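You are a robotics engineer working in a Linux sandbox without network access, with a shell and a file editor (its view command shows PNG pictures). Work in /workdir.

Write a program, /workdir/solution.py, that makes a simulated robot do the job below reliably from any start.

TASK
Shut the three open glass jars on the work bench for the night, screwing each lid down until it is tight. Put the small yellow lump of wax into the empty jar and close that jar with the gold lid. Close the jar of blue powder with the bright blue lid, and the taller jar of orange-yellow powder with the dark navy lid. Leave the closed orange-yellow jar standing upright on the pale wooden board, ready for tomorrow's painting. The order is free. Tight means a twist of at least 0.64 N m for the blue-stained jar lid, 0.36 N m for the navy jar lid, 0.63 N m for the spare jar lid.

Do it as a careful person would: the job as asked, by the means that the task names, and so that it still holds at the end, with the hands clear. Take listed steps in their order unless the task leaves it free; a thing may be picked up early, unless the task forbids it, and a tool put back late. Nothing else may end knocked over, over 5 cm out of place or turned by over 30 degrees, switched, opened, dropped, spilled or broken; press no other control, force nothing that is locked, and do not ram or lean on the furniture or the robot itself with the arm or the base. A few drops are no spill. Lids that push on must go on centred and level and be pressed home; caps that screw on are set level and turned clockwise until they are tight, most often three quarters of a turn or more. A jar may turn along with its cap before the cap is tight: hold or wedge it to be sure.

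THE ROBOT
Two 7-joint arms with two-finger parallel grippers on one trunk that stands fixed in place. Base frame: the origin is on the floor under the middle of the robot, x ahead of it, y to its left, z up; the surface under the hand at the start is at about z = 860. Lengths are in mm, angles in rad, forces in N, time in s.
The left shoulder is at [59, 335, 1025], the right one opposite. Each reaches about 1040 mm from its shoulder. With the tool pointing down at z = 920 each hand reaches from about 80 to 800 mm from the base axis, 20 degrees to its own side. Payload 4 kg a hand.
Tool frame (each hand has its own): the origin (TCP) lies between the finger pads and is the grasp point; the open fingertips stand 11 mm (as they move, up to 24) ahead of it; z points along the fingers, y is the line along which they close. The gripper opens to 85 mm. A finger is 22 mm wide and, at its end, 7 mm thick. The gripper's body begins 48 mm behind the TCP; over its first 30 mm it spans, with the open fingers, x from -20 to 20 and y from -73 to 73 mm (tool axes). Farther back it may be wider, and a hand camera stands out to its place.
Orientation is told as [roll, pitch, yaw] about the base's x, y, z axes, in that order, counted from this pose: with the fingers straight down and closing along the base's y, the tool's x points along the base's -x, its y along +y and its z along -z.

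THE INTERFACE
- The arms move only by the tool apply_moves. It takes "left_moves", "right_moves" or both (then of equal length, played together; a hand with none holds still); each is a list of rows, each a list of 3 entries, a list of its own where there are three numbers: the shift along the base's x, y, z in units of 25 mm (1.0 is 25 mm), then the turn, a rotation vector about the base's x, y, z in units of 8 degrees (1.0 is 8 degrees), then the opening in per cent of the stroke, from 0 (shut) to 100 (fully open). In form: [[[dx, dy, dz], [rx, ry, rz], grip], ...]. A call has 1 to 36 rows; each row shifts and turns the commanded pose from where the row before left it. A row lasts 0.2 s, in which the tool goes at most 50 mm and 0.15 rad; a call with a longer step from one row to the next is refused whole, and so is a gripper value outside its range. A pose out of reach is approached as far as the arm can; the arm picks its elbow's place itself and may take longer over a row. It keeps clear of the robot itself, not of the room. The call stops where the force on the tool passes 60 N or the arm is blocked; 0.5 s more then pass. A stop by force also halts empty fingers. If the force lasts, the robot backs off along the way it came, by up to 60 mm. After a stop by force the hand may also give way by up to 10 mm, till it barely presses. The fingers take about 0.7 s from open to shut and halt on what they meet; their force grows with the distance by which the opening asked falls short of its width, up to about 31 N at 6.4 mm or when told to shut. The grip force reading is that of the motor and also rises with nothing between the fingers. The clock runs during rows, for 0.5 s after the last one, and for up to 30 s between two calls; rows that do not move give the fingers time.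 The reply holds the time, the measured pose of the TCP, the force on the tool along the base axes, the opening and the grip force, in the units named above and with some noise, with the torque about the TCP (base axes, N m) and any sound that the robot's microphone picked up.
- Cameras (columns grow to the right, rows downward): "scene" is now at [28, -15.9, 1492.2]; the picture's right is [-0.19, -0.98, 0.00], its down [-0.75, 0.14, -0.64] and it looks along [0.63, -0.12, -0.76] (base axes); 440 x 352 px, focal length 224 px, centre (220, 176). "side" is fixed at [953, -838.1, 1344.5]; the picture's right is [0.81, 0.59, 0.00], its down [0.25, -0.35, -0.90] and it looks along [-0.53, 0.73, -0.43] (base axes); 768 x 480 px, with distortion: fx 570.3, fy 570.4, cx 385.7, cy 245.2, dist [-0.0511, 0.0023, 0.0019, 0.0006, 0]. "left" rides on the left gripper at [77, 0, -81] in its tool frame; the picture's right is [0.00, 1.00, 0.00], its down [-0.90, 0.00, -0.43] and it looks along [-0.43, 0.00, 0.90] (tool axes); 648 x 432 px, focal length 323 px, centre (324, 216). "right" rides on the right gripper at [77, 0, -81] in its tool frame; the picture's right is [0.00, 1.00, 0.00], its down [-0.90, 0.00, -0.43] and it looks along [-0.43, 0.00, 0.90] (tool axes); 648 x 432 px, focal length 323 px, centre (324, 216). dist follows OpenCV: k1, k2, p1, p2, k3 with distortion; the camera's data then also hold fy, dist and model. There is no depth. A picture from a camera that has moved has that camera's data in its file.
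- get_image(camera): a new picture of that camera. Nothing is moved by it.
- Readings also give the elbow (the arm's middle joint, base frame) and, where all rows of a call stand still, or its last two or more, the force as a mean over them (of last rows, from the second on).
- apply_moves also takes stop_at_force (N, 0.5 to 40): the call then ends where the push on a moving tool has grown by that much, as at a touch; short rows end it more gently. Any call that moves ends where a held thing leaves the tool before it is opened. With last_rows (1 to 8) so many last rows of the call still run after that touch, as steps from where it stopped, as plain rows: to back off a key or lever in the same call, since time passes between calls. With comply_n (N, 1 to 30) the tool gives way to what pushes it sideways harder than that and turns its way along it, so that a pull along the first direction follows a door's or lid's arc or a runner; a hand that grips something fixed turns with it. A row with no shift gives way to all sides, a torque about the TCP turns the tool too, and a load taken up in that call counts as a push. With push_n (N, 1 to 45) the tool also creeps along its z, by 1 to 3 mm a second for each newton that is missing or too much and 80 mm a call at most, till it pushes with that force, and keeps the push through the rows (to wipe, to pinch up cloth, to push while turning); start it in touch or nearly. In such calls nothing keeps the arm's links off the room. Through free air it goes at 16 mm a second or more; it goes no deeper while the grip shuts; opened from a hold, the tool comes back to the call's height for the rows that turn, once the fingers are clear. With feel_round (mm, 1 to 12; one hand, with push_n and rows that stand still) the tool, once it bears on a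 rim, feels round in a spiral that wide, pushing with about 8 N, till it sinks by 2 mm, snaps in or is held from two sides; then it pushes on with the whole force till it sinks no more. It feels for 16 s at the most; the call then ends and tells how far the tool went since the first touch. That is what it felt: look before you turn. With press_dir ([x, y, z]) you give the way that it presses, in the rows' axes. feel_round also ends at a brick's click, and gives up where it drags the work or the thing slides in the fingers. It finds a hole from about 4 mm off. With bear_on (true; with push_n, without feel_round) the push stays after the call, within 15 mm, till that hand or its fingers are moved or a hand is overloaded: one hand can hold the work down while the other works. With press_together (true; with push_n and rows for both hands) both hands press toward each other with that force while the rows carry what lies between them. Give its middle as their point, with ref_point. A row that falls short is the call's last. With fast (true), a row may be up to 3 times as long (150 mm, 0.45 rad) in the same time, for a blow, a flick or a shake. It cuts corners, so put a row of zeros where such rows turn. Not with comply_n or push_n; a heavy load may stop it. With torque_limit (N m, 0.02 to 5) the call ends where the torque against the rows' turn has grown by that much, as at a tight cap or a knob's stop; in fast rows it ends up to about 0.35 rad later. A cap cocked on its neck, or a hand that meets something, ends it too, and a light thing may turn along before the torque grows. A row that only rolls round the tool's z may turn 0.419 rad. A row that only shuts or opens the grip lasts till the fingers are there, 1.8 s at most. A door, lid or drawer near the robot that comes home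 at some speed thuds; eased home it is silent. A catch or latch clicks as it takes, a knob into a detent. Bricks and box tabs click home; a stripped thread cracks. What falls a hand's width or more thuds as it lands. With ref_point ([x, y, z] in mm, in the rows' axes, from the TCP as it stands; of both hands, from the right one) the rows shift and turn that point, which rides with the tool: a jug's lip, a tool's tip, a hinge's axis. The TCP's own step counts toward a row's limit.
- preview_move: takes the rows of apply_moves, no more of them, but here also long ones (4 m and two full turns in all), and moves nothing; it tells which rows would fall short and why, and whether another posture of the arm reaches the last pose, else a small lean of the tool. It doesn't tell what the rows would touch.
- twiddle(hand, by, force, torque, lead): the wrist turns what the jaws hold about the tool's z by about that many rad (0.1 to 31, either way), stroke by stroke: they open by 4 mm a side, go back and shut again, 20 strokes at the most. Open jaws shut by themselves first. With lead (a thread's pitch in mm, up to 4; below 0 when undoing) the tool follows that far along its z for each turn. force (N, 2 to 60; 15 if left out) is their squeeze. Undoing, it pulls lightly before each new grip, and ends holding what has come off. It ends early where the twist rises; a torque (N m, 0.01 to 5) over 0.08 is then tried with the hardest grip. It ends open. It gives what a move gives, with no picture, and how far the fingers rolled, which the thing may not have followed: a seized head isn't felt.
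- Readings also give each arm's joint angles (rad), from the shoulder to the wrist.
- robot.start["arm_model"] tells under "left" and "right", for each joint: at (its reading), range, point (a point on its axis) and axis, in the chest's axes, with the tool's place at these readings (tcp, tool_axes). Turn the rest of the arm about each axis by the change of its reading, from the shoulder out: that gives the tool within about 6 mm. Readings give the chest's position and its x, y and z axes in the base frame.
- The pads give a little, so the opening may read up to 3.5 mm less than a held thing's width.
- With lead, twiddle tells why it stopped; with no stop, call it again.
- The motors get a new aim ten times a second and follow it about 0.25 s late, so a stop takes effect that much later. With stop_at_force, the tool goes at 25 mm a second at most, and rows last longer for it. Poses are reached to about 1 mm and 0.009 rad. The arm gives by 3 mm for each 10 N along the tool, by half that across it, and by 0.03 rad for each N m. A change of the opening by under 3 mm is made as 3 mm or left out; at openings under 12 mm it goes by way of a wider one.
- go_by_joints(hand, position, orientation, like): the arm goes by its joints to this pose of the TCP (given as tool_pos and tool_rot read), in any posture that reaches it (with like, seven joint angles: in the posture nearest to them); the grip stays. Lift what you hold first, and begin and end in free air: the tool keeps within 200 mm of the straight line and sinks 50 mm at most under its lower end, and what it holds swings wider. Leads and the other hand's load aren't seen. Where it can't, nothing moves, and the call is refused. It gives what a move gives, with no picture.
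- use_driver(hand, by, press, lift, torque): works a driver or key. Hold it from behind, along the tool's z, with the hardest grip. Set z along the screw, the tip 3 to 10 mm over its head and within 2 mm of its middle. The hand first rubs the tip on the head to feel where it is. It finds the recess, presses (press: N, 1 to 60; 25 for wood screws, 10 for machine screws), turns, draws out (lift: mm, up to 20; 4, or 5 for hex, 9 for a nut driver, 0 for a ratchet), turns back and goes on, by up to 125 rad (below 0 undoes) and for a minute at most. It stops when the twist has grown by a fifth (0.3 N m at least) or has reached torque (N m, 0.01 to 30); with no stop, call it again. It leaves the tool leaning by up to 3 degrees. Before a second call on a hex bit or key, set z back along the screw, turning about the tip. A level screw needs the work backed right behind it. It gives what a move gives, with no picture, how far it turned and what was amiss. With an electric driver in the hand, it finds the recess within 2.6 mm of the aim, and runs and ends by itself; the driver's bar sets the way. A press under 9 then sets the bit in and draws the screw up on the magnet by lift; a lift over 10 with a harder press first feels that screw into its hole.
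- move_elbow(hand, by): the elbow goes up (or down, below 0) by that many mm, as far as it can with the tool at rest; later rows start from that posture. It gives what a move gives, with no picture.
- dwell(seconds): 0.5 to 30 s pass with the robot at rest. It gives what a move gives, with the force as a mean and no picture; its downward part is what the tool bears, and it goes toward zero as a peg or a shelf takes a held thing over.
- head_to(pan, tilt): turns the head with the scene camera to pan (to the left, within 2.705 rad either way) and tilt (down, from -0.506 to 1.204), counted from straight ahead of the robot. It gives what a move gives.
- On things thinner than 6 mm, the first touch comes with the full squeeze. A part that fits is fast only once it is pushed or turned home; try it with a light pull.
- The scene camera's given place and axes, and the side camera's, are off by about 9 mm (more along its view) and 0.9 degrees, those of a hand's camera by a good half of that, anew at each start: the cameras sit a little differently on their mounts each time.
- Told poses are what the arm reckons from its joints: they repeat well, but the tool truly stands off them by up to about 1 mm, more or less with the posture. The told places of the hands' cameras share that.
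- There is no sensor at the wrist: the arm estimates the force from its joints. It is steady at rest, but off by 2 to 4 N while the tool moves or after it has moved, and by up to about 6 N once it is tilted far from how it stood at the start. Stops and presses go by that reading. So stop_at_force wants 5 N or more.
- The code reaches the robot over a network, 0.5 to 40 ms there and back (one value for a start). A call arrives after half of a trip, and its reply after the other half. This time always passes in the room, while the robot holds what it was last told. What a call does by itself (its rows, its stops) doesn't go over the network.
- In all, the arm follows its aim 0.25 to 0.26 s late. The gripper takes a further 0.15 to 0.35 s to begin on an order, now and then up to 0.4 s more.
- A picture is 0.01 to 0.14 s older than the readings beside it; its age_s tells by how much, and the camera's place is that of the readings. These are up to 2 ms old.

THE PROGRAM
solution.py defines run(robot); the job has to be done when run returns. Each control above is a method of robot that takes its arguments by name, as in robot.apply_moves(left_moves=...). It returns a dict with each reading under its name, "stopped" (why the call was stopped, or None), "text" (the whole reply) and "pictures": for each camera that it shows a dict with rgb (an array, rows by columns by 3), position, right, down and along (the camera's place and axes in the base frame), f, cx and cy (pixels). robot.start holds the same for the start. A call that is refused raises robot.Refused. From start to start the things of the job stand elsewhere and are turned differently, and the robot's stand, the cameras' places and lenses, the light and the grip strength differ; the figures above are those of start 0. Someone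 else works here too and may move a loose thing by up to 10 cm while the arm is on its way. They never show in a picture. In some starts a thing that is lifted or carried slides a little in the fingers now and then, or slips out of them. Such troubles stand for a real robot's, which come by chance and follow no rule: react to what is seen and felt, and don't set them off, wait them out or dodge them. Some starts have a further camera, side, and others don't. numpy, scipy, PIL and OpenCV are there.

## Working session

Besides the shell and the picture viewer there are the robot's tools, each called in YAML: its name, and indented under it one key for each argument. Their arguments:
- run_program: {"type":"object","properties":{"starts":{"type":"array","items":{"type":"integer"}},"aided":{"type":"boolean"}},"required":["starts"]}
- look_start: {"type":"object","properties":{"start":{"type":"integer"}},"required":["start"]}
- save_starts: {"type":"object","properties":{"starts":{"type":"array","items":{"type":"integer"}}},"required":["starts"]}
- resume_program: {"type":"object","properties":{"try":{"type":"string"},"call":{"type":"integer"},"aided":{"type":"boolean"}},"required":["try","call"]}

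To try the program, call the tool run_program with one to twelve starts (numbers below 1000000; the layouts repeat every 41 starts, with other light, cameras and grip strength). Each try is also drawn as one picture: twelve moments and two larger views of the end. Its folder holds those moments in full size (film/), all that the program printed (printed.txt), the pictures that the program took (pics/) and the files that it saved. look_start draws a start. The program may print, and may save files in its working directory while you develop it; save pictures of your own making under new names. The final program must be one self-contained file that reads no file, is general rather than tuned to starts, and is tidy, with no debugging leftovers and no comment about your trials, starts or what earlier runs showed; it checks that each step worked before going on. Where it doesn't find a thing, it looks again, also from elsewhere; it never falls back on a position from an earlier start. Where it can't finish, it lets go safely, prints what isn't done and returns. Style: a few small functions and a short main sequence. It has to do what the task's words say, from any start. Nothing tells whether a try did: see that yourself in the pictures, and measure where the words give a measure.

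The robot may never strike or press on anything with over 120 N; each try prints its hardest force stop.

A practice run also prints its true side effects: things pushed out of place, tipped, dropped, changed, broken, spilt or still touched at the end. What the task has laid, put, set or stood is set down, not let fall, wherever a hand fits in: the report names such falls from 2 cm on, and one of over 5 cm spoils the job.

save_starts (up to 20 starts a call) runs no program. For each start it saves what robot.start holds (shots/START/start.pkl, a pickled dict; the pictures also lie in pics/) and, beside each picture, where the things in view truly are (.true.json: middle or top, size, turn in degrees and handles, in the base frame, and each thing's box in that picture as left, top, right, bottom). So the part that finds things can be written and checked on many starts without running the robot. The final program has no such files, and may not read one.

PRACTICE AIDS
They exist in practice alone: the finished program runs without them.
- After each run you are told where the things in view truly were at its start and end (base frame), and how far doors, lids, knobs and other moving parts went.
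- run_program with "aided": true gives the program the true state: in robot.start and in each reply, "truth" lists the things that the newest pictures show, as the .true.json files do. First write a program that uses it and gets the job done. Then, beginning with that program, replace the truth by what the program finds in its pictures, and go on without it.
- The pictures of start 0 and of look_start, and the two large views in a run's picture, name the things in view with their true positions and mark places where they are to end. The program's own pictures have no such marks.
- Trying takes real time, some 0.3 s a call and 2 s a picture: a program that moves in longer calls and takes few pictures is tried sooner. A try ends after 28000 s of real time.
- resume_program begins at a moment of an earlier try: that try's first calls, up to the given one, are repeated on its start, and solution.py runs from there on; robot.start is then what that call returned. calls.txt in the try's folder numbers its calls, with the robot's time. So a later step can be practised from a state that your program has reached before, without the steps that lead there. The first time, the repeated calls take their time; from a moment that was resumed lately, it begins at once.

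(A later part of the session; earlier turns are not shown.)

View /workdir/v/b.png

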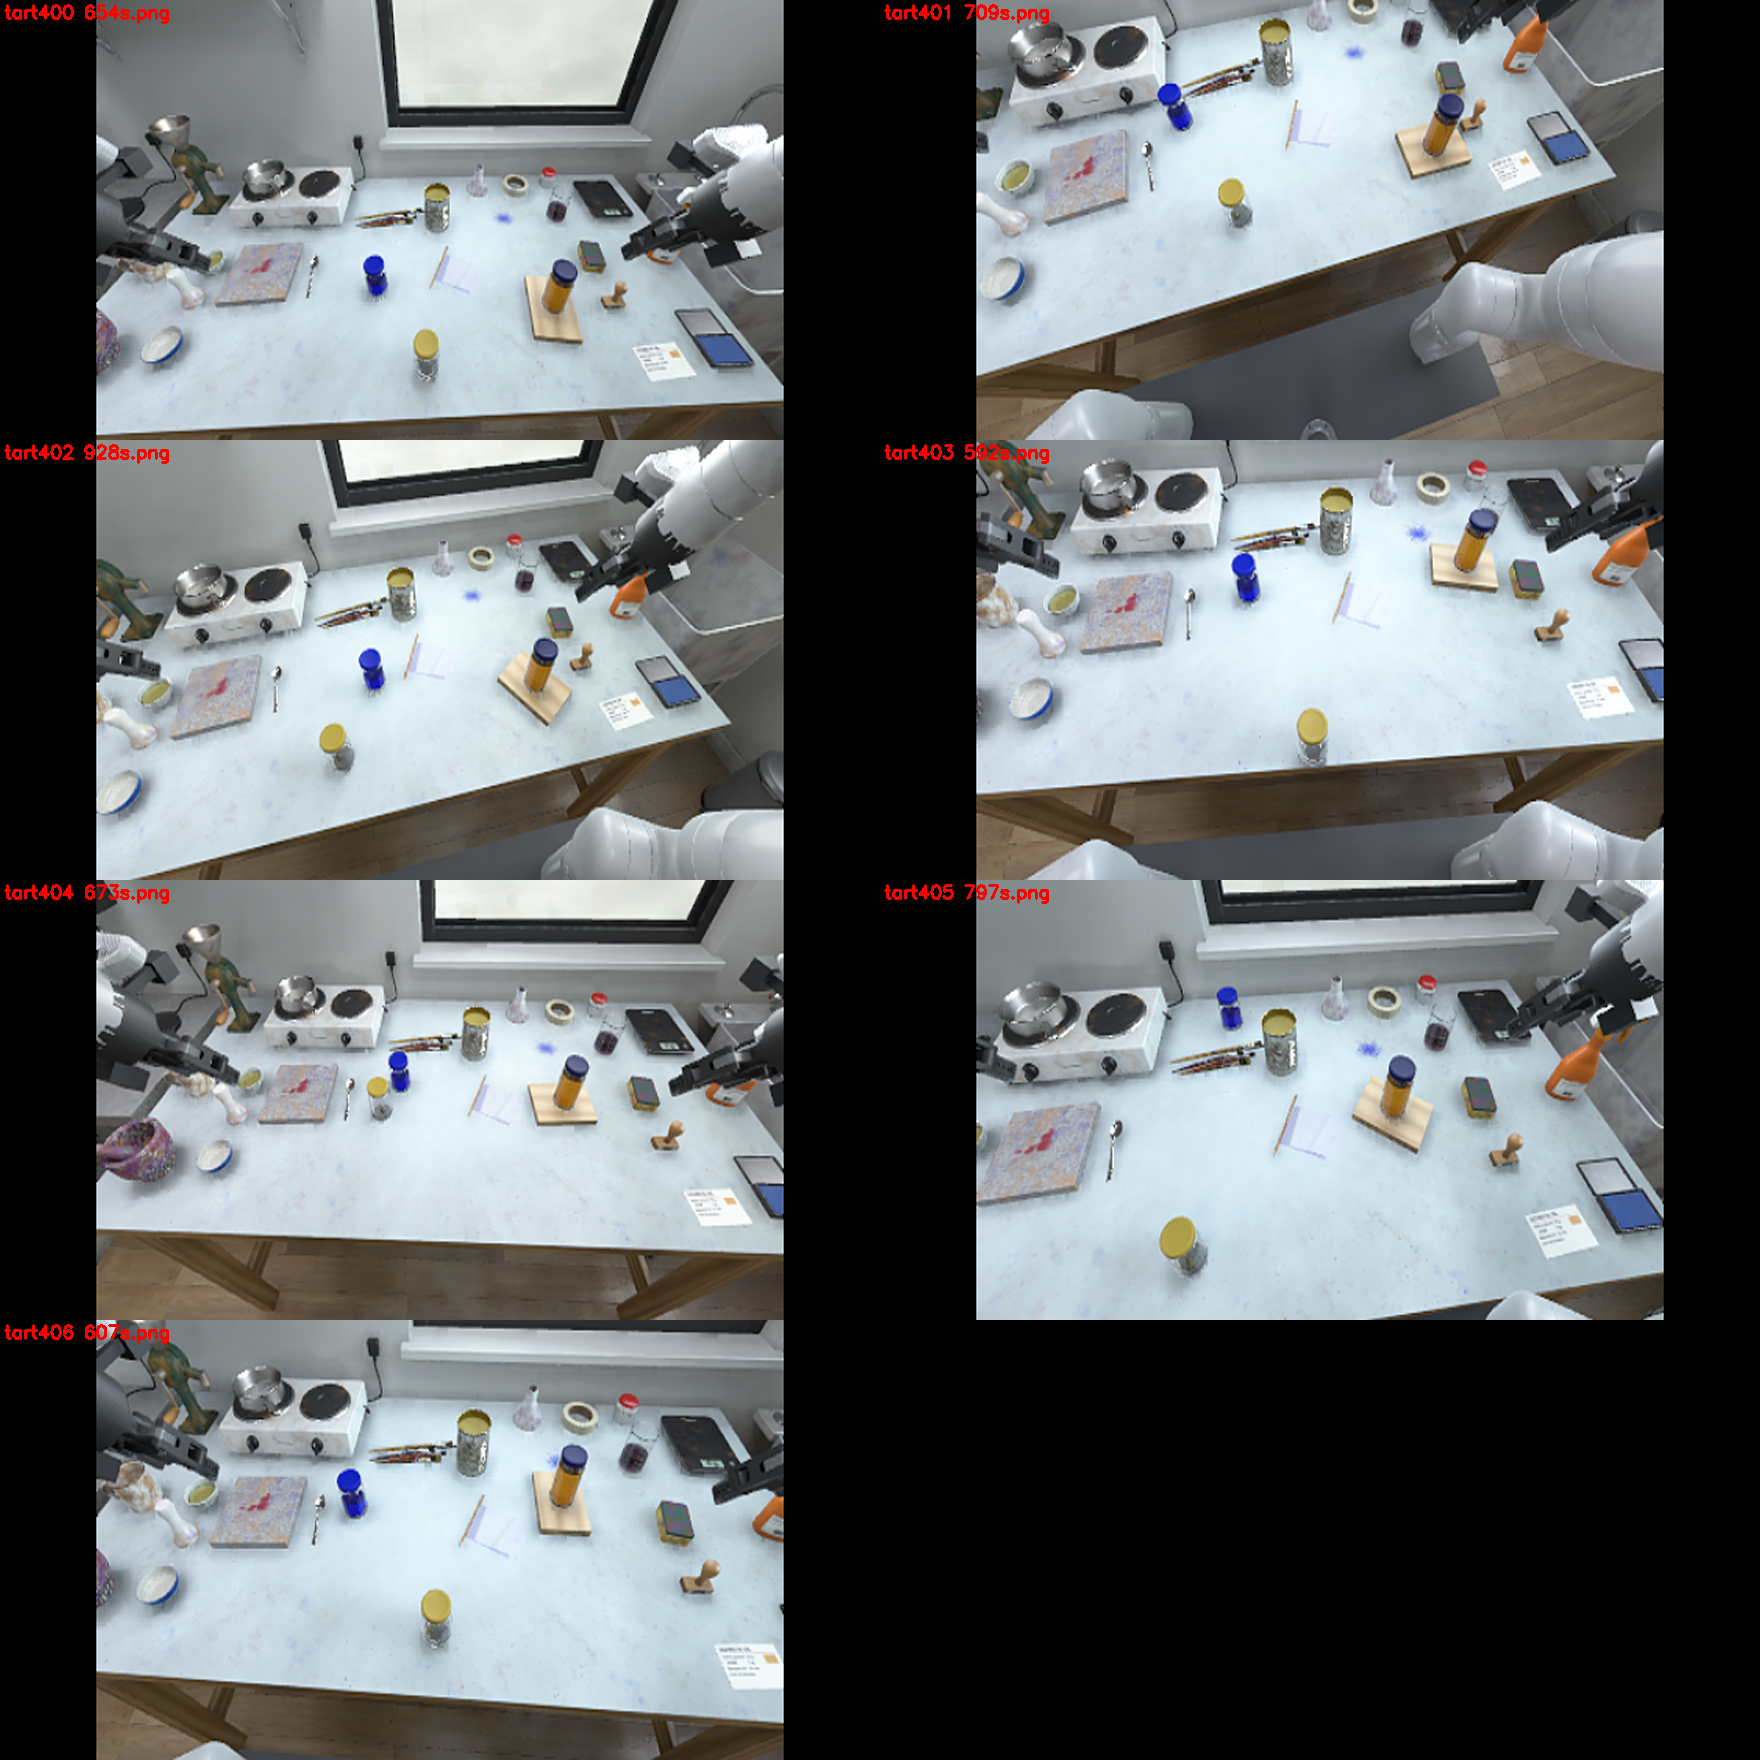

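View /workdir/v/a.png

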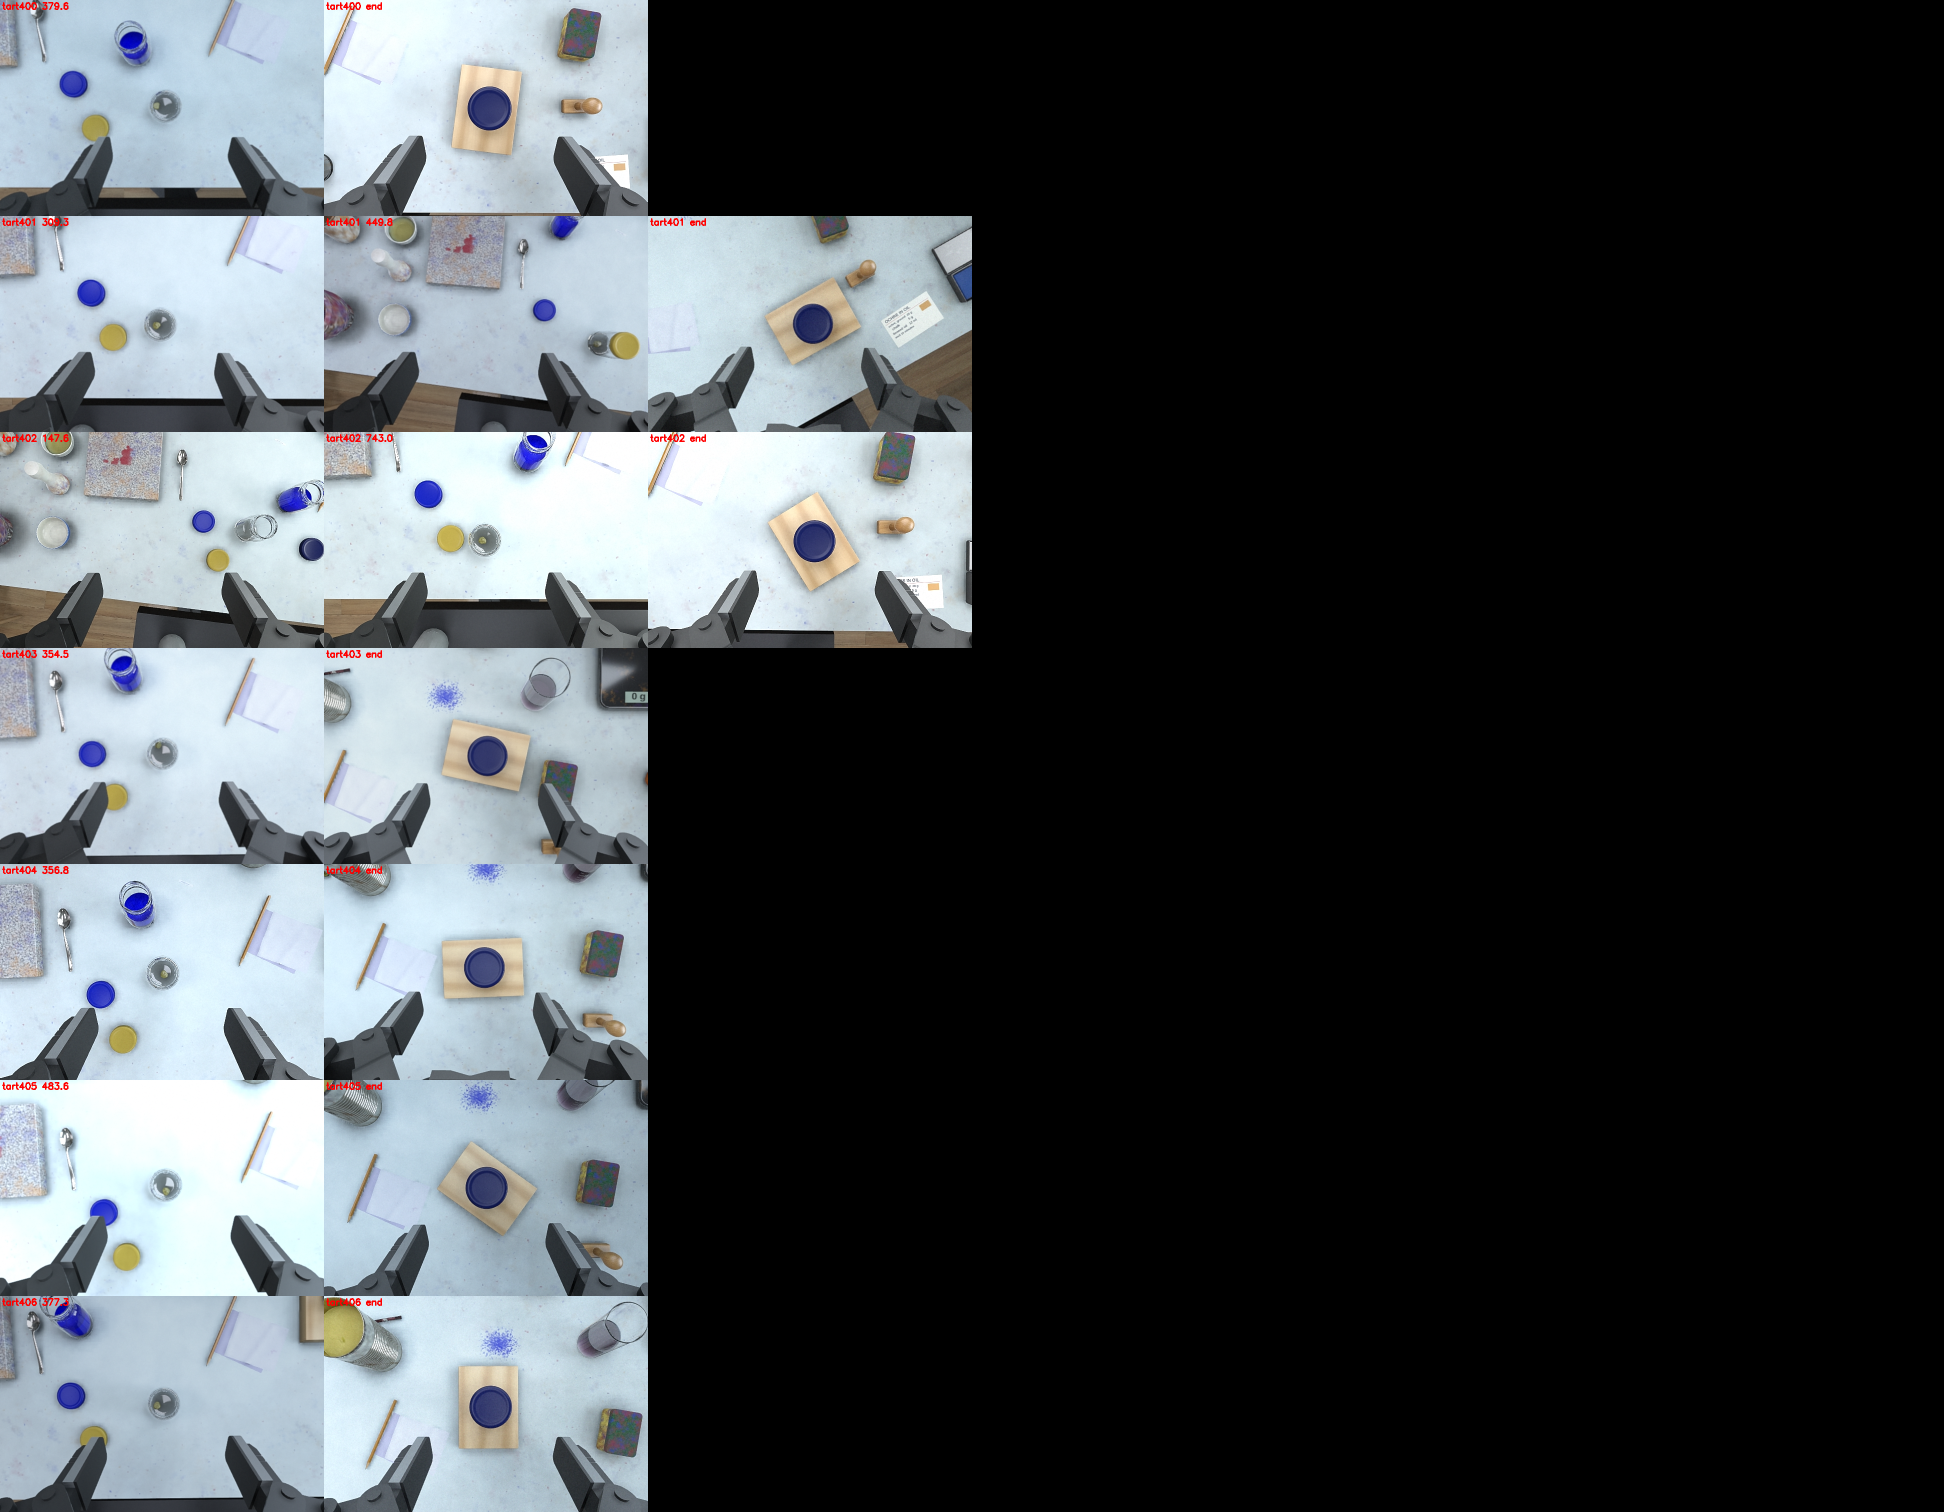

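```bash
cd /workdir && sed -n 1,380p solution.py
```

```text
"""Puts the wax into the empty jar, screws the three jars shut and stands the tall one on the board.

The hand cameras survey the bench first. Each jar is then brought to a place that both arms reach,
held by the right hand and closed by the left one, and carried back, or on to the board.
A pose is [x, y, z, heading, tilt]: the fingers close level, and lean by tilt from straight down
toward the heading, which is also the side that the hand's camera is on. Units: mm, rad, N.
"""
import itertools
from contextlib import suppress
from dataclasses import dataclass

import cv2
import numpy as np
from scipy.ndimage import distance_transform_edt
from scipy.optimize import least_squares
from scipy.spatial.transform import Rotation

BENCH = 860.0
TRAVEL = BENCH + 210                      # the tool's height between tasks
NEAR = 70.0                               # height over a grasp from which the last look is taken
OPEN = 85.0
UPPER_ARM, FOREARM, HAND = 421.0, 314.0, 310.0
REACH = 708.0                             # from shoulder to wrist, with the elbow still bent
LID_GRASP, LID_SEAT = 19.5, 4.7           # a lid's lower edge lies this far under the tool, and under the rim
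LOOKED_AT = np.array([-84, 0, 256])       # a point in the middle of a hand camera's picture, in tool axes
MAP_CORNER, MAP_SIZE = np.array([100.0, -800.0]), np.array([1100, 1500])
MAP_CELL = np.array([4.0, 4.0, 8.0])
deg = np.radians
HEADINGS = deg(np.arange(-140, 141, 10))
HOLD_HEADINGS, HOLD_TILT = deg(np.arange(15, 91, 7.5)), deg(77)
STROKE = 0.8                              # the turning hand swings this far to either side
STILL = np.zeros(3)

# Viewpoints of the left hand (x, y, height, heading and tilt in degrees); the first is its rest.
STATIONS = [(370, 400, 340, -10, 28), (540, 380, 310, -5, 50), (660, 300, 290, -75, 55),
            (740, 120, 280, -10, 40), (580, 90, 300, 35, 45), (430, 120, 310, -85, 45),
            (290, 110, 330, 0, 5), (400, 200, 250, 70, 15)]

# Colours as ranges of hue, saturation and brightness, the bench being white.
GOLD = (38, 0.38, 0.3), (56, 1, 2)
WAX_YELLOW = (42, 0.24, 0.3), (62, 1, 2)
ORANGE = (24, 0.55, 0.3), (40, 1, 2)
BLUE = (222, 0.45, 0.5), (252, 1, 2)
NAVY = (220, 0.2, 0.08), (255, 1, 0.63)
WOOD = (20, 0.11, 0.8), (64, 0.5, 2)
GREY = (0, 0, 0.3), (360, 0.15, 0.9)
COLOURLESS = (0, 0, 0.2), (360, 0.22, 2)


class Failed(Exception):
    """A step did not work out."""


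@dataclass(eq=False)
class Thing:
    name: str
    radius: float
    height: float
    colour: tuple
    pos: np.ndarray = None                # the middle of its foot

    def outline(self):
        """Points round its foot, waist and top, from the middle of its foot."""
        return np.vstack([circle(self.radius, z, 12) for z in np.linspace(0, self.height, 3)])


@dataclass(eq=False)
class Jar(Thing):
    lid: Thing = None
    filled: float = 0.0                   # height of the powder
    tight: float = 0.0                    # twist that the lid needs, N m
    capped: bool = False
    unturned: float = 0.0                 # height at which the lid was seen before it was turned
    home: np.ndarray = None               # where it was first taken from


def circle(radius, z, count):
    angles = np.linspace(0, 2 * np.pi, count, endpoint=False)
    return np.c_[radius * np.cos(angles), radius * np.sin(angles), np.full(count, z)]


def distance(a, b):
    """Distance as seen from above."""
    return np.linalg.norm(np.asarray(a)[..., :2] - np.asarray(b)[..., :2], axis=-1)


# ---------------------------------------------------------------- poses and arms

def poses(pos, heading, tilt):
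    pos = np.asarray(pos, float)
    return np.stack(np.broadcast_arrays(*np.moveaxis(pos, -1, 0), heading, tilt), -1)


def shifted(pose, x=0.0, y=0.0, z=0.0, heading=0.0):
    return pose + np.stack(np.broadcast_arrays(x, y, z, heading, 0), -1)


def euler(order, *angles):
    angles = np.stack(np.broadcast_arrays(*angles), -1)
    return Rotation.from_euler(order, angles.reshape(-1, 3)).as_matrix().reshape(*angles.shape, 3)


def tool_axes(pose):
    return euler('ZYZ', pose[..., 3], np.pi - pose[..., 4], np.pi)


def drawn_back(pose, back, rise):
    return shifted(pose, -back * np.cos(pose[..., 3]), -back * np.sin(pose[..., 3]), rise)


def way(start, end, count=6):
    return np.linspace(start, end, count, axis=-2)


def jar_grasp(jar, pos, heading, tilt):
    """The pose that takes a jar standing at pos just below its shoulder."""
    pose = poses(pos, heading, tilt)
    lean = np.sin(pose[..., 4])
    pose[..., 2] += jar.height - 32 - 7 * lean
    pose[..., :3] -= (8 - 4 * lean)[..., None] * tool_axes(pose)[..., 2]
    return pose


def hand_spheres(pose, gap):
    """Middles and radii of spheres that enclose the hand, its camera and the wrist."""
    pairs = [(0, gap / 2 + 3, 6, 11), (0, gap / 2 + 6, -14, 12), (0, gap / 2 + 10, -42, 21),
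             (0, 50, -72, 23), (0, 18, -72, 25), (57, 22, -148, 30)]
    single = [(79, 0, -95, 22), (-40, 0, -99, 22), (0, 0, -115, 39), (0, 0, -155, 41)]
    single += [(0, 0, z, 48) for z in (-200, -250, -300)]
    spheres = np.vstack([pairs, np.multiply(pairs, [1, -1, 1, 1]), single])
    return pose[..., None, :3] + spheres[:, :3] @ tool_axes(pose).swapaxes(-1, -2), spheres[:, 3]


class Arm:
    """One arm with its gripper and camera. Both arms share the newest readings."""

    def __init__(self, robot, side, readings):
        self.robot, self.side, self.readings = robot, side, readings
        self.sign = 1 if side == 'left' else -1
        self.shoulder = np.add(readings['chest position'], [60, 333 * self.sign, 0])
        self.stations = np.array([[x, y * self.sign, BENCH + z, deg(heading) * self.sign, deg(tilt)]
                                  for x, y, z, heading, tilt in STATIONS])
        self.mount = np.zeros(6)          # how the camera sits off its told place
        self.opening = OPEN
        self.load = self.taken_at = self.width = None

    def call(self, control, **arguments):
        reply = getattr(self.robot, control)(**arguments)
        self.readings.update(reply)
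        return reply

    def read(self, name):
        return np.array(self.readings[f'{self.side}_{name}'])

    def axes(self):
        return Rotation.from_euler('xyz', self.read('tool_rot')).as_matrix() * [-1, 1, -1]

    def pose(self):
        _, closing, along = self.axes().T
        heading = np.arctan2(closing[0], -closing[1])
        ahead = along[0] * np.cos(heading) + along[1] * np.sin(heading)
        return poses(self.read('tool_pos'), heading, np.arctan2(ahead, -along[2]))

    def wrist(self, pose):
        return pose[..., :3] - HAND * tool_axes(pose)[..., 2] - self.shoulder

    def in_reach(self, pose):
        """The pose, drawn in toward the shoulder where the arm would be stretched."""
        x, y, z = np.moveaxis(self.wrist(pose), -1, 0)
        excess = np.maximum(1 - np.sqrt(np.maximum(REACH ** 2 - z ** 2, 0)) / np.hypot(x, y), 0)
        return shifted(pose, -excess * x, -excess * y)

    def above(self, pose, rise=None):
        """The pose, at travelling height or higher by rise, from which the hand approaches this one."""
        rise = np.maximum(TRAVEL - pose[..., 2], 0) if rise is None else rise
        return self.in_reach(drawn_back(pose, rise * np.tan(0.4 * pose[..., 4]), rise))

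    def way_down(self, pose):
        near = self.above(pose, NEAR)
        return np.concatenate([way(self.above(pose), near, 3), way(near, pose, 4)], -2)

    def joints(self, pose):
        """Joint angles for these poses, with the elbow up."""
        wrist = self.wrist(pose)
        reach, bearing = np.linalg.norm(wrist, axis=-1), np.arctan2(wrist[..., 1], wrist[..., 0])
        elbow = np.arccos(np.clip((reach ** 2 - UPPER_ARM ** 2 - FOREARM ** 2) / (2 * UPPER_ARM * FOREARM), -1, 1))
        raised = np.arctan2(FOREARM * np.sin(elbow), UPPER_ARM + FOREARM * np.cos(elbow))
        lift = np.arccos(wrist[..., 2] / reach) - raised
        hand = euler('YZY', -lift - elbow, pose[..., 3] - bearing, np.pi - pose[..., 4])
        way_round = np.where(hand[..., 0, 2] < 0, -1, 1)
        twist = np.arctan2(way_round * hand[..., 1, 2], way_round * hand[..., 0, 2])
        bend = way_round * np.arccos(np.clip(hand[..., 2, 2], -1, 1))
        roll = np.arctan2(way_round * hand[..., 2, 1], -way_round * hand[..., 2, 0])
        return np.stack([-self.sign * bearing, lift, 0 * lift, elbow, self.sign * twist, bend, self.sign * roll], -1)

    def strain(self, path):
        """How awkward these paths are for the arm; infinite where it cannot follow them."""
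        angles = np.abs(self.joints(path))
        spare = np.stack([1.6 - angles[..., 0], angles[..., 3] - 0.42, 2.5 - angles[..., 3],
                          1.98 - angles[..., 5], 2.9 - angles[..., 6]]).min((0, -1))
        wrist_askew = (np.sin(angles[..., 4]) ** 2 * np.exp(-angles[..., 5] / 0.5)).max(-1)
        return np.where(spare > 0, 0.5 * np.exp(-np.abs(spare) / 0.15) + 0.5 * wrist_askew, np.inf)

    def play(self, rows, **options):
        """Plays rows of (shift in mm, rotation vector); tells why it stopped early, if it did."""
        rows = [[list(np.divide(shift, 25)), list(np.divide(turn, deg(8))), 100 * self.opening / OPEN]
                for shift, turn in rows]
        for first in range(0, len(rows), 36):
            stopped = self.call('apply_moves', **{f'{self.side}_moves': rows[first:first + 36]}, **options)['stopped']
            if stopped:
                return stopped

    def move(self, goal, step=30, **options):
        """Goes straight toward the goal; tells why it stopped early, if it did."""
        start = self.pose()
        change = goal - start
        count = int(max(np.linalg.norm(change[:3]) / step, np.abs(change[3:]).sum() / 0.1)) + 1
        axes = tool_axes(way(start, goal, count + 1))
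        axes[0] = self.axes()
        turns = Rotation.from_matrix(axes[1:] @ axes[:-1].swapaxes(1, 2)).as_rotvec()
        return self.play([(change[:3] / count, turn) for turn in turns], **options)

    def reach(self, goal, step=30, **options):
        """Goes straight to the goal, and fails if it does not get there."""
        stopped = self.move(goal, step, **options)
        if stopped or np.linalg.norm(self.pose()[:3] - goal[:3]) > 10:
            raise Failed(f'the {self.side} hand did not get through ({stopped or "out of reach"})')

    def rise(self):
        if self.pose()[2] < TRAVEL - NEAR - 10:
            self.move(self.above(self.pose(), NEAR))
        if self.pose()[2] < TRAVEL - 10:
            self.move(self.above(self.pose()))

    def swing(self, goal):
        angles = Rotation.from_matrix(tool_axes(goal) * [-1, 1, -1]).as_euler('xyz')
        reply = self.call('go_by_joints', hand=self.side, position=goal[:3].tolist(), orientation=angles.tolist(),
                          like=self.joints(goal).tolist())
        if reply['stopped']:
            raise Failed(f'the {self.side} arm was stopped ({reply["stopped"]})')

    def travel(self, goal):
        """Goes to a pose at travelling height or higher, in two legs if the arm finds no way in one."""
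        self.rise()
        try:
            self.swing(goal)
        except self.robot.Refused:
            self.swing((self.pose() + goal) / 2)
            self.swing(goal)

    def park(self):
        if np.linalg.norm((self.pose() - self.stations[0]) * [1, 1, 1, 100, 100]) > 20:
            self.travel(self.stations[0])

    def jaws(self, opening):
        """Opens or shuts the fingers and gives the gap that results."""
        self.opening = float(opening)
        self.play([(STILL, STILL)] * 3)
        return self.read('finger_gap')

    def picture(self):
        return self.robot.get_image(camera=self.side)['pictures'][self.side]

    def look(self):
        return View(self.picture(), self.mount)


# ---------------------------------------------------------------- seeing

class Camera:
    def __init__(self, picture, mount):
        told = np.array([picture['right'], picture['down'], picture['along']]).T
        lens = np.array([[picture['f'], 0, picture['cx'] - 0.5], [0, picture['f'], picture['cy'] - 0.5], [0, 0, 1]])
        self.focal = picture['f']
        self.place = picture['position'] + told @ mount[:3]
        self.matrix = lens @ (told @ Rotation.from_rotvec(mount[3:]).as_matrix()).T

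    def project(self, points):
        seen = (points - self.place) @ self.matrix.T
        return seen[..., :2] / seen[..., 2:]

    def cast(self, pixels, z):
        rays = np.c_[pixels, np.ones(len(pixels))] @ np.linalg.inv(self.matrix).T
        return self.place + rays * (z - self.place[2]) / rays[:, 2:]

    def flatten(self, image, corner, size, cell, z):
        """The image as it lies on the level plane at z, indexed by y and x."""
        plane = np.c_[[cell, 0, 0], [0, cell, 0], np.r_[corner, z] - self.place]
        shape = tuple(int(length / cell) for length in size)
        flat = cv2.warpPerspective(image, self.matrix @ plane, shape, flags=cv2.INTER_LINEAR | cv2.WARP_INVERSE_MAP)
        depth = self.matrix[2] @ plane
        flat[np.add.outer(depth[1] * np.arange(shape[1]), depth[0] * np.arange(shape[0])) + depth[2] < 20] = 0
        return flat


class View(Camera):
    """A hand camera's picture, with the bench taken as white."""

    def __init__(self, picture, mount):
        super().__init__(picture, mount)
        rgb = cv2.GaussianBlur(picture['rgb'].astype('f4'), (0, 0), 0.8)
        sample = rgb[::4, ::4].reshape(-1, 3)
        rgb /= np.median(sample[sample.min(1) > 0.75 * np.percentile(sample.min(1), 90)], 0)
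        self.rgb, self.hsv = rgb, cv2.cvtColor(rgb, cv2.COLOR_RGB2HSV)
        self.shade = np.log(rgb.mean(2) + 0.1)
        self.bench = bare_bench(rgb, self.shade)
        down, across = (np.indices(self.shade.shape).T - [picture['cy'], picture['cx']]).T / self.focal
        self.past_fingers = ((down < 0.16) | (np.abs(across) < 0.32)).astype('f4')

    def shows(self, colour):
        return cv2.inRange(self.hsv, *colour).astype('f4') / 255


def bare_bench(rgb, shade):
    """The largest pale, even stretch of a picture, with its specks."""
    smooth = cv2.GaussianBlur(shade, (0, 0), 1)
    slope = np.hypot(*np.gradient(smooth))
    pale = ((rgb.min(2) > 0.45) & (np.ptp(rgb, axis=2) < 0.16) & (slope < 0.018)).astype('u1')
    pale = cv2.morphologyEx(pale, cv2.MORPH_OPEN, np.ones((5, 5)))
    _, labels, stats, _ = cv2.connectedComponentsWithStats(pale, connectivity=4)
    rest = labels != 1 + np.argmax(np.r_[stats[1:, 4], 0])
    _, labels, stats, _ = cv2.connectedComponentsWithStats(rest.astype('u1'))
    return (~rest | (stats[labels, 4] < 60)).astype('u1')


def match_specks(views, cell=1.25, half=14, reach=18):
    """Pixels in which two views show the same speck of the bench."""
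    flats = []
    for view in views:
        specks = view.shade - cv2.GaussianBlur(view.shade, (0, 0), 4)
        bare = view.flatten(view.bench, MAP_CORNER, MAP_SIZE, cell, BENCH)
        bare = cv2.erode(bare, np.ones((2 * (half + reach) + 1,) * 2), borderValue=0)
        flats.append((view.flatten(specks, MAP_CORNER, MAP_SIZE, cell, BENCH), bare))
    for i, j in itertools.combinations(range(len(views)), 2):
        shared = flats[i][1] & flats[j][1]
        corners = cv2.goodFeaturesToTrack(np.tanh(20 * flats[i][0]), 120, 0.01, 14, mask=shared, blockSize=7)
        found = []
        for corner in [] if corners is None else corners[:, 0]:
            patch = cv2.getRectSubPix(flats[i][0], (2 * half + 1,) * 2, corner)
            area = cv2.getRectSubPix(flats[j][0], (2 * (half + reach) + 1,) * 2, corner)
            fit, place = peak(cv2.matchTemplate(area, patch, cv2.TM_CCOEFF_NORMED))
            if fit > 0.6:
                found.append([corner, corner + place - reach])
        if found:
            points = np.insert(MAP_CORNER + cell * np.array(found), 2, BENCH, axis=2)
            yield i, j, views[i].project(points[:, 0]), views[j].project(points[:, 1])


def peak(score):
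    """The highest value of a map and its column and row, to a fraction of a cell."""
    _, best, _, place = cv2.minMaxLoc(score)
    near = cv2.getRectSubPix(score, (3, 3), place)
    lines = np.array([near[1], near[:, 1]])
    return best, place + (lines[:, 2] - lines[:, 0]) / (2 * (2 * best - lines[:, 0] - lines[:, 2]) + 1e-9)


def calibrate(pictures, mount):
    """Finds how a camera sits on its hand: the bench's specks must agree from all sides."""
    scale = np.array([1, 1, 1, 0.002, 0.002, 0.002])

    def misfit(guess):
        cameras = [Camera(picture, guess * scale) for picture in pictures]
        gaps = [(cameras[i].cast(a, BENCH) - cameras[j].cast(b, BENCH))[:, :2].ravel() for i, j, a, b in matches]
        return np.concatenate(gaps + [guess / 20])

    for slack in (3, 0.7):
        matches = list(match_specks([View(picture, mount) for picture in pictures]))
        mount = scale * least_squares(misfit, mount / scale, loss='cauchy', f_scale=slack).x
    return mount


def carve(views):
    """Heights above the bench that nothing exceeds, since the bench was seen past them."""
    solid, heights = True, 0
    for z in np.arange(0, 280, MAP_CELL[2]):
        solid &= ~np.any([view.flatten(view.bench, MAP_CORNER, MAP_SIZE, MAP_CELL[0], BENCH + z) for view in views], 0)
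        heights = heights + MAP_CELL[2] * solid
    beyond_edge = np.maximum.accumulate(heights == 0, axis=1)
    return (heights * beyond_edge).T, beyond_edge.T
```

```bash
cd /workdir && sed -n 381,740p solution.py
```

```text
def seen_from_all(views, flats, area, z):
    """The mean of the views' flattened images, each place counted only in the views that show it."""
    shown = [view.flatten(view.past_fingers, *area, z) for view in views]
    return sum(map(np.multiply, flats, shown)) / np.maximum(sum(shown), min(len(views), 2))


def offsets(radius, cell):
    steps = cell * np.arange(-int(radius / cell) - 1, int(radius / cell) + 2)
    return steps + 1j * steps[:, None]


def colour_share(views, area, colour, z, inner, outer):
    """For each place: how much of a level ring about it has the colour."""
    flat = seen_from_all(views, [view.flatten(view.shows(colour), *area, z) for view in views], area, z)
    span = np.abs(offsets(outer, area[2]))
    ring = (inner <= span) & (span < outer)
    return cv2.filter2D(flat, -1, ring / ring.sum())


def circle_score(views, area, z, radius):
    """For each place: how well edges run along a level circle about it."""
    cell, edges = area[2], []
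    for view in views:
        pixel = np.linalg.norm(view.place - np.r_[area[0] + area[1] / 2, z]) / view.focal
        dy, dx = np.gradient(view.flatten(view.shade, *area, z), cell / max(pixel, cell))
        edges.append((dx + 1j * dy) ** 2 / (dx ** 2 + dy ** 2 + 0.02 ** 2))
    flat, span = seen_from_all(views, edges, area, z), offsets(radius + 3, cell)
    ring = np.exp(-((np.abs(span) - radius) / max(0.7, cell)) ** 2)
    ring = ring / ring.sum() * np.exp(2j * np.angle(span))
    return cv2.filter2D(flat.real.astype('f4'), -1, ring.real) + cv2.filter2D(flat.imag.astype('f4'), -1, ring.imag)


def likeness(thing, views, area, foot):
    """For each place of the area (corner, size, cell): how well the thing fits there, from 0 to 1."""
    if not isinstance(thing, Jar):
        z, edge = foot + thing.height / 2, thing.radius
        fit = (colour_share(views, area, thing.colour, z, 0, edge)
               - colour_share(views, area, thing.colour, z, edge, edge + 6 + edge ** 2 / 150))
        # A small lump is told from a spot on something larger by lying on its own.
        return fit * colour_share(views, area, COLOURLESS, z, 11, 20) ** 2 if edge < 10 else fit
    top = foot + thing.height
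    if thing.capped:
        return likeness(thing.lid, views, area, top - 7)
    neck = thing.lid.radius - 3.7
    rims = [circle_score(views, area, top - 1, neck), circle_score(views, area, top - 14.5, neck - 3.7)]
    inside = colour_share(views, area, thing.colour, foot + thing.filled, 0, 22)
    return np.sqrt(np.maximum(rims[0], 0) * np.maximum(rims[1], 0)) * (0.5 + np.minimum(2 * inside, 1))


def locate(thing, views, middle, reach, cell, others=()):
    """The best place for the thing within reach of the middle, and how well it fits there."""
    half = np.add(reach, thing.radius + 60) * np.ones(2)
    area = middle[:2] - half, 2 * half, cell
    score = likeness(thing, views, area, middle[2])
    places = area[0] + cell * np.stack(np.indices(score.shape)[::-1], -1)
    allowed = (np.abs(places - middle[:2]) <= reach).all(-1)
    for other in others:
        allowed &= distance(places, other.pos) > 0.8 * (thing.radius + other.radius)
    if thing.pos is not None:
        score = score * np.where(distance(places, thing.pos) < 5, 1, 0.85)
    best, place = peak(np.where(allowed, score, 0).astype('f4'))
    return np.r_[area[0] + cell * place, middle[2]], best


def lid_drop(jar, view):
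    """How far below its noted place a closed jar hangs: the first depth at which a ring fits on its lid's hue."""
    (low, high), drops = jar.lid.colour, np.arange(0, 41, 2)
    hue = view.shows(((*low[:2], 0.03), (*high[:2], 2)))
    rings = view.project(jar.pos + [circle(0.85 * jar.lid.radius, jar.height + 2 - drop, 72) for drop in drops])
    share = cv2.remap(hue, rings.astype('f4'), None, cv2.INTER_LINEAR, borderMode=cv2.BORDER_REPLICATE).mean(1)
    return drops[np.argmax(share > 0.85 * share.max())]


def edge_offsets(image, pixels, outward, reach):
    """How far outward of each pixel the image drops most, and whether it drops clearly."""
    steps = np.arange(-reach, reach + 1)
    rays = (pixels[:, None] + steps[:, None] * outward[:, None]).astype('f4')
    drop = cv2.filter2D(cv2.remap(image, rays, None, cv2.INTER_LINEAR), -1,
                        np.array([[1, 2, 1, 0, -1, -2, -1]]) / 4, borderType=cv2.BORDER_REPLICATE)
    near = np.abs(steps - steps[drop.argmax(1), None]) < 3
    crest = near * np.maximum(drop - 0.7 * drop.max(1, keepdims=True), 1e-6)
    return crest @ steps / crest.sum(1), drop.max(1) > 0.2


def lid_outline(lid, view, guess):
    """From a close view: the middle of a lid's lower edge, its lean, and how much of its outline fits."""
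    profile = (0.3, 0.1), (0.3, 7.5), (1.1, 9.3), (2.8, 9.9)
    shape = np.vstack([circle(lid.radius - inset, z, 180) for inset, z in profile])
    outward = circle(1, 0, 60)[:, :2]
    own = np.median(cv2.getRectSubPix(view.rgb, (30, 30), view.project(guess + [0, 0, lid.height])), (0, 1))
    strength = view.rgb @ (own - own.mean()) / (3 * own.var() + 1e-3)
    tint = np.clip(np.minimum(strength, 2.5 - strength), 0, 1).astype('f4')   # a far brighter blue is not the navy lid

    def outline(fit):
        pixels = view.project(guess + fit[:3] + Rotation.from_rotvec([*deg(fit[3:]), 0]).apply(shape))
        return pixels[np.argmax(pixels @ outward.T, 0)]

    def misfit(fit):
        return np.r_[clear * (((outline(fit) - edge) * outward).sum(1) - offset), 0.07 * fit]

    fit = np.zeros(5)
    for reach, loss in ((40, 'soft_l1'), (15, 'cauchy'), (8, 'cauchy')):
        edge = outline(fit)
        offset, clear = edge_offsets(tint, edge, outward, reach)
        fit = least_squares(misfit, fit, loss=loss, f_scale=1.5).x
    return guess + fit[:3], deg(fit[3:]), np.mean(clear & (np.abs(misfit(fit)[:len(outward)]) < 2.5))


# ---------------------------------------------------------------- the bench, and ways across it

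class Scene:
    """The arms, the things of the job and a map of everything else."""

    def __init__(self, robot):
        readings = dict(robot.start)
        self.arms = self.left, self.right = [Arm(robot, side, readings) for side in ('left', 'right')]
        self.wax = Thing('wax', 8.5, 10, WAX_YELLOW)
        self.board = Thing('board', 86, 18, WOOD)
        self.jars = self.tall, self.blue, self.empty = (
            Jar('orange-yellow jar', 33.5, 116, ORANGE, lid=Thing('navy lid', 32, 10, NAVY), filled=80, tight=0.36),
            Jar('blue jar', 33.5, 86, BLUE, lid=Thing('bright blue lid', 31, 10, BLUE), filled=35, tight=0.64),
            Jar('empty jar', 33.5, 86, GREY, lid=Thing('gold lid', 31, 10, GOLD), tight=0.63))
        self.loose = [self.board, *self.jars, *(jar.lid for jar in self.jars), self.wax]
        self.swings = itertools.cycle([0, 0.3, -0.3])
        self.room = self.on_bench = None

    def other(self, arm):
        return self.right if arm is self.left else self.left

    def survey(self):
        """Looks the bench over, each time from other angles, finds the things and maps the rest."""
        views, swing = [], next(self.swings)
        self.right.park()
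        for arm in self.arms:
            pictures = []
            for station in shifted(arm.stations, heading=swing):
                with suppress(arm.robot.Refused):
                    arm.travel(station)
                pictures.append(arm.picture())
            arm.park()
            arm.mount = calibrate(pictures, arm.mount)
            views += [View(picture, arm.mount) for picture in pictures]
        heights, self.on_bench = carve(views)
        cells = MAP_CORNER + MAP_CELL[:2] * np.stack(np.indices(heights.shape), -1)
        for count, thing in enumerate(self.loose):
            thing.pos = self.find(thing, views, self.loose[:count])
            if thing.pos is not None:
                apart = distance(cells, thing.pos)
                np.minimum(heights, thing.height - 2, out=heights, where=apart < 1.42 * thing.radius)
                heights[apart < thing.radius + 12] = 0
        free = heights[..., None] <= np.arange(0, 280, MAP_CELL[2])
        self.room = distance_transform_edt(free, sampling=MAP_CELL).astype('f4') - MAP_CELL[0] / 2

    def beside(self, thing, others):
        """Those of the others that cannot stand in one place with the thing."""
        return [other for other in others if other is not thing and other.pos is not None
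                and self.board not in (thing, other) and {thing, other} != {self.wax, self.empty}]

    def find(self, thing, views, found):
        """Where on the whole bench a thing stands, if it is seen."""
        middle = np.r_[MAP_CORNER + MAP_SIZE / 2, BENCH if thing.pos is None else thing.pos[2]]
        pos, fit = locate(thing, views, middle, MAP_SIZE / 2 - 100, 1.5, self.beside(thing, found))
        if fit <= 0.3:
            return None
        if isinstance(thing, Jar) and self.board.pos is not None and pos[2] != self.ground(pos)[2]:
            return locate(thing, views, self.ground(pos), 20, 1.5)[0]
        return pos

    def ground(self, pos):
        """Where a jar over pos would stand: on the board, or on the bench."""
        over_board = self.board.pos is not None and distance(pos, self.board.pos) < 65
        return np.r_[pos[:2], BENCH + over_board * self.board.height]

    def spot(self, thing, arm, least=0.45):
        """Looks for a thing from where the hand is; gives how far off its noted place it stood."""
        pos, fit = locate(thing, [arm.look()], thing.pos, 130, 1, self.beside(thing, self.loose))
        if fit < least:
            raise Failed(f'the {thing.name} is not to be seen')
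        shift, thing.pos = pos - thing.pos, pos
        return shift

    def see_lid(self, lid, guess):
        """Notes where the holding hand sees a lid over its jar, and gives the lid's lean."""
        middle, lean, agree = lid_outline(lid, self.right.look(), guess)
        if agree < 0.55:
            raise Failed(f'the {lid.name} is not over its jar')
        lid.pos = middle
        return lean

    def rim(self, jar):
        """Where exactly the held jar stands, as the holding hand sees it."""
        pos, fit = locate(jar, [self.right.look()], jar.pos, 12, 0.25)
        if fit < 0.45 or distance(pos, jar.pos) > 7:
            raise Failed(f'the {jar.name} is not held squarely')
        return pos

    def clearance(self, points, radii, ignore=(), other=None):
        """The least room between these spheres and the clutter, the things and the other hand."""
        cell = np.rint((points - np.r_[MAP_CORNER, BENCH + MAP_CELL[2] / 2]) / MAP_CELL).astype(int)
        room = self.room[tuple(np.moveaxis(np.clip(cell, 0, np.array(self.room.shape) - 1), -1, 0))]
        for thing in self.loose:
            if thing not in ignore and thing.pos is not None:
                beside, over = distance(points, thing.pos) - thing.radius, points[..., 2] - thing.pos[2] - thing.height
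                apart = np.where((beside > 0) & (over > 0), np.hypot(beside, over), np.maximum(beside, over))
                room = np.minimum(room, apart)
        if other is not None:
            for middle, radius in zip(*hand_spheres(other.pose() if other.load else other.stations[0], OPEN)):
                room = np.minimum(room, np.linalg.norm(points - middle, axis=-1) - radius)
        return (room - radii).min(-1)

    def cost(self, arm, path, gap, ignore=(), load=None):
        """How tight and awkward these paths of a hand are; load: points carried along with the tool."""
        room = self.clearance(*hand_spheres(path, gap), ignore, self.other(arm))
        if load is not None:
            room = np.minimum(room, 2 * self.clearance(path[..., None, :3] + load, 7, ignore, self.other(arm)))
        risk = np.exp(-room / 10)
        return 2 * risk.max(-1) + risk.mean(-1) + arm.strain(path)

    def approach_cost(self, arm, pose, gap, *ignore):
        return self.cost(arm, arm.way_down(pose), gap, ignore)

    def plan_view(self, thing):
        """An arm and a pose from which its camera looks down at the thing."""
        heading, tilt = headings_by_tilts(25, 40, 55)
        views = poses(thing.pos, heading, tilt)
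        views[:, :3] -= tool_axes(views) @ LOOKED_AT
        costs = [self.cost(arm, views[:, None], OPEN) + 0.1 * np.abs(heading) + tilt for arm in self.arms]
        side, best = cheapest(np.array(costs), f'see the {thing.name}')
        return self.arms[side], views[best]

    def plan_carry(self, jar, goal):
        """The arm and grasp that serve best both where a jar stands and where it is to go."""
        heading, tilt = headings_by_tilts(0, 15, 30, 42, 54, 65, 74)
        grasps = [jar_grasp(jar, pos, heading, tilt) for pos in (jar.pos, goal)]
        costs = [sum(self.approach_cost(arm, grasp, OPEN, jar) for grasp in grasps) + 0.3 * tilt for arm in self.arms]
        side, best = cheapest(np.array(costs), f'take the {jar.name}')
        return self.arms[side], grasps[0][best]

    def plan_wax(self):
        """The arm that is to move the wax, with its poses at the wax and in the jar's mouth."""
        heading, tilt = headings_by_tilts(0, 15)
        picks = drawn_back(poses(self.wax.pos, heading, tilt), 20 * np.sin(tilt), 29)
        drops = poses(self.empty.pos + [0, 0, self.empty.height - 9], HEADINGS, 0)
        effort = 4 * tilt[:, None] + 0.2 * np.abs(heading[:, None] - HEADINGS)
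        costs = [self.approach_cost(arm, picks, 30, self.wax)[:, None] + self.approach_cost(arm, drops, 20, self.empty)
                 + effort for arm in self.arms]
        side, pick, drop = cheapest(np.array(costs), 'take the wax')
        return self.arms[side], picks[pick], drops[drop]

    def plan_route(self, arm, goal):
        """Poses that bring the hand's load to just over the goal, low but clear of everything."""
        start, routes = arm.pose(), []
        aside = np.cross(goal[:3] - start[:3], [0, 0, 1]) / max(distance(start, goal), 1)
        lifts, shares, detours = (25, 35, 45, 60, 90, 115, 150), (0.1, 0.35, 0.65, 0.9), range(-280, 281, 40)
        for lift, share, detour, climb in itertools.product(lifts, shares, detours, (1, 2)):
            route = np.array([start, shifted(start + share * (goal - start), *aside * detour), goal])
            route[:, 2] = start[2] + lift
            route[climb:, 2] = max(start[2] + lift, goal[2] + 25)
            routes.append(arm.in_reach(route))
        routes = np.array(routes)
        path = way(routes[:, :2], routes[:, 1:], 20).reshape(len(routes), -1, 5)
        load = arm.load.outline() + arm.load.pos - start[:3]
        effort = path[..., 2].mean(1) / 50 + distance(routes[:, :2], routes[:, 1:]).sum(1) / 400
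        # Should the load slip, it had better come down on bare bench.
        landing = (path[..., None, :3] + load) * [1, 1, 0] + [0, 0, BENCH]
        effort += 2 * np.mean(self.clearance(landing, 0, [arm.load]) < 3, 1)
        costs = self.cost(arm, path, arm.read('finger_gap'), [arm.load], load) + effort - effort.min()
        return routes[cheapest(costs, f'carry the {arm.load.name}')]

    def closing_cost(self, jar, spot, heading):
        """How well a jar at spot can be held from this heading and closed from above."""
        hold, turn = jar_grasp(jar, spot, heading, HOLD_TILT), poses(spot + [0, 0, jar.height + 6], heading, 0)
        turning = np.concatenate([way(shifted(turn, heading=STROKE), shifted(turn, heading=-STROKE), 5),
                                  way(turn, shifted(turn, z=40), 2)], -2)
        middles, radii = hand_spheres(hold, OPEN)
        near_trunk, near_lid = np.exp((170 - middles[..., 0].min(-1)) / 30), 0
        if not jar.capped and jar.lid.pos is not None:
            near_lid = np.exp((70 - (distance(middles, jar.lid.pos) - radii).min(-1)) / 15)
        return (self.approach_cost(self.right, hold, OPEN, jar) + near_trunk + near_lid
                + self.cost(self.left, turning, OPEN, [jar, jar.lid]))

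    def plan_spot(self, jar):
        """Where to close a jar: where it stands, or else on a free part of the bench nearby."""
        grid = itertools.product(range(340, 681, 20), range(90, 291, 20), [BENCH])
        spots = np.array([jar.pos, *grid])
        costs = self.closing_cost(jar, spots[:, None], HOLD_HEADINGS).min(1)
        room = self.clearance(spots[:, None] + jar.outline(), 1, [jar])
        on_bench = self.on_bench[tuple(((spots[:, :2] - [90, 0] - MAP_CORNER) / MAP_CELL[:2]).astype(int).T)]
        moving = 0.8 + distance(spots, jar.pos) / 600 + 3 * np.exp(-room / 12)
        costs[1:] += np.where(on_bench & (room > 5), moving, np.inf)[1:]
        if jar is self.empty and self.wax in self.loose:
            # One arm has to reach both the wax and the jar's mouth.
            farthest = [np.maximum(distance(spots, arm.shoulder), distance(self.wax.pos, arm.shoulder) - 70)
                        for arm in self.arms]
            costs += np.exp((np.min(farthest, 0) - 630) / 10)
        return spots[cheapest(costs, f'close the {jar.name}')]


def headings_by_tilts(*degrees):
    return [grid.ravel() for grid in np.meshgrid(HEADINGS, deg(degrees))]


def cheapest(costs, purpose):
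    if not costs.min() < 12:
        raise Failed(f'there is no room to {purpose}')
    return np.unravel_index(np.argmin(costs), costs.shape)


# ---------------------------------------------------------------- taking and setting down

def need(*things):
    for thing in things:
        if thing.pos is None:
            raise Failed(f'the {thing.name} was not found')


def inspect(scene, thing, least=0.45):
    """Looks down at a thing and notes where it is; gives the arm that looks."""
    arm, pose = scene.plan_view(thing)
    scene.other(arm).park()
    arm.travel(pose)
    scene.spot(thing, arm, least)
    return arm


def confirm(scene, arm, thing):
    """Checks that a thing is still about where it was noted; gives how far off it stands."""
    shift = scene.spot(thing, arm)
    if np.linalg.norm(shift) > 12:
        raise Failed(f'the {thing.name} has been moved')
    return shift


def approach(scene, arm, thing, pose, opening=OPEN):
    """Brings the open fingers to the pose, looking at the thing twice on the way."""
    if scene.other(arm).load is None:
        scene.other(arm).park()
    arm.travel(arm.above(pose))
    pose = shifted(pose, *confirm(scene, arm, thing))
    arm.reach(arm.above(pose, NEAR))
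    pose = shifted(pose, *confirm(scene, arm, thing))
    if opening != arm.opening:
        arm.jaws(opening)
    arm.reach(pose, step=5, stop_at_force=10)
    return pose


def grip(arm, thing, narrowest, widest):
    arm.width = arm.jaws(0)
    if not narrowest < arm.width < widest:
        raise Failed(f'the fingers missed the {thing.name}')
    arm.load, arm.taken_at = thing, arm.pose()


def check_load(arm):
    """Fails if the hand's load has slipped out, or if a jar has slid down to its neck or lid."""
    thing = arm.load
    narrower = thing is not None and arm.read('finger_gap') < arm.width - 1.6
    if narrower:
```

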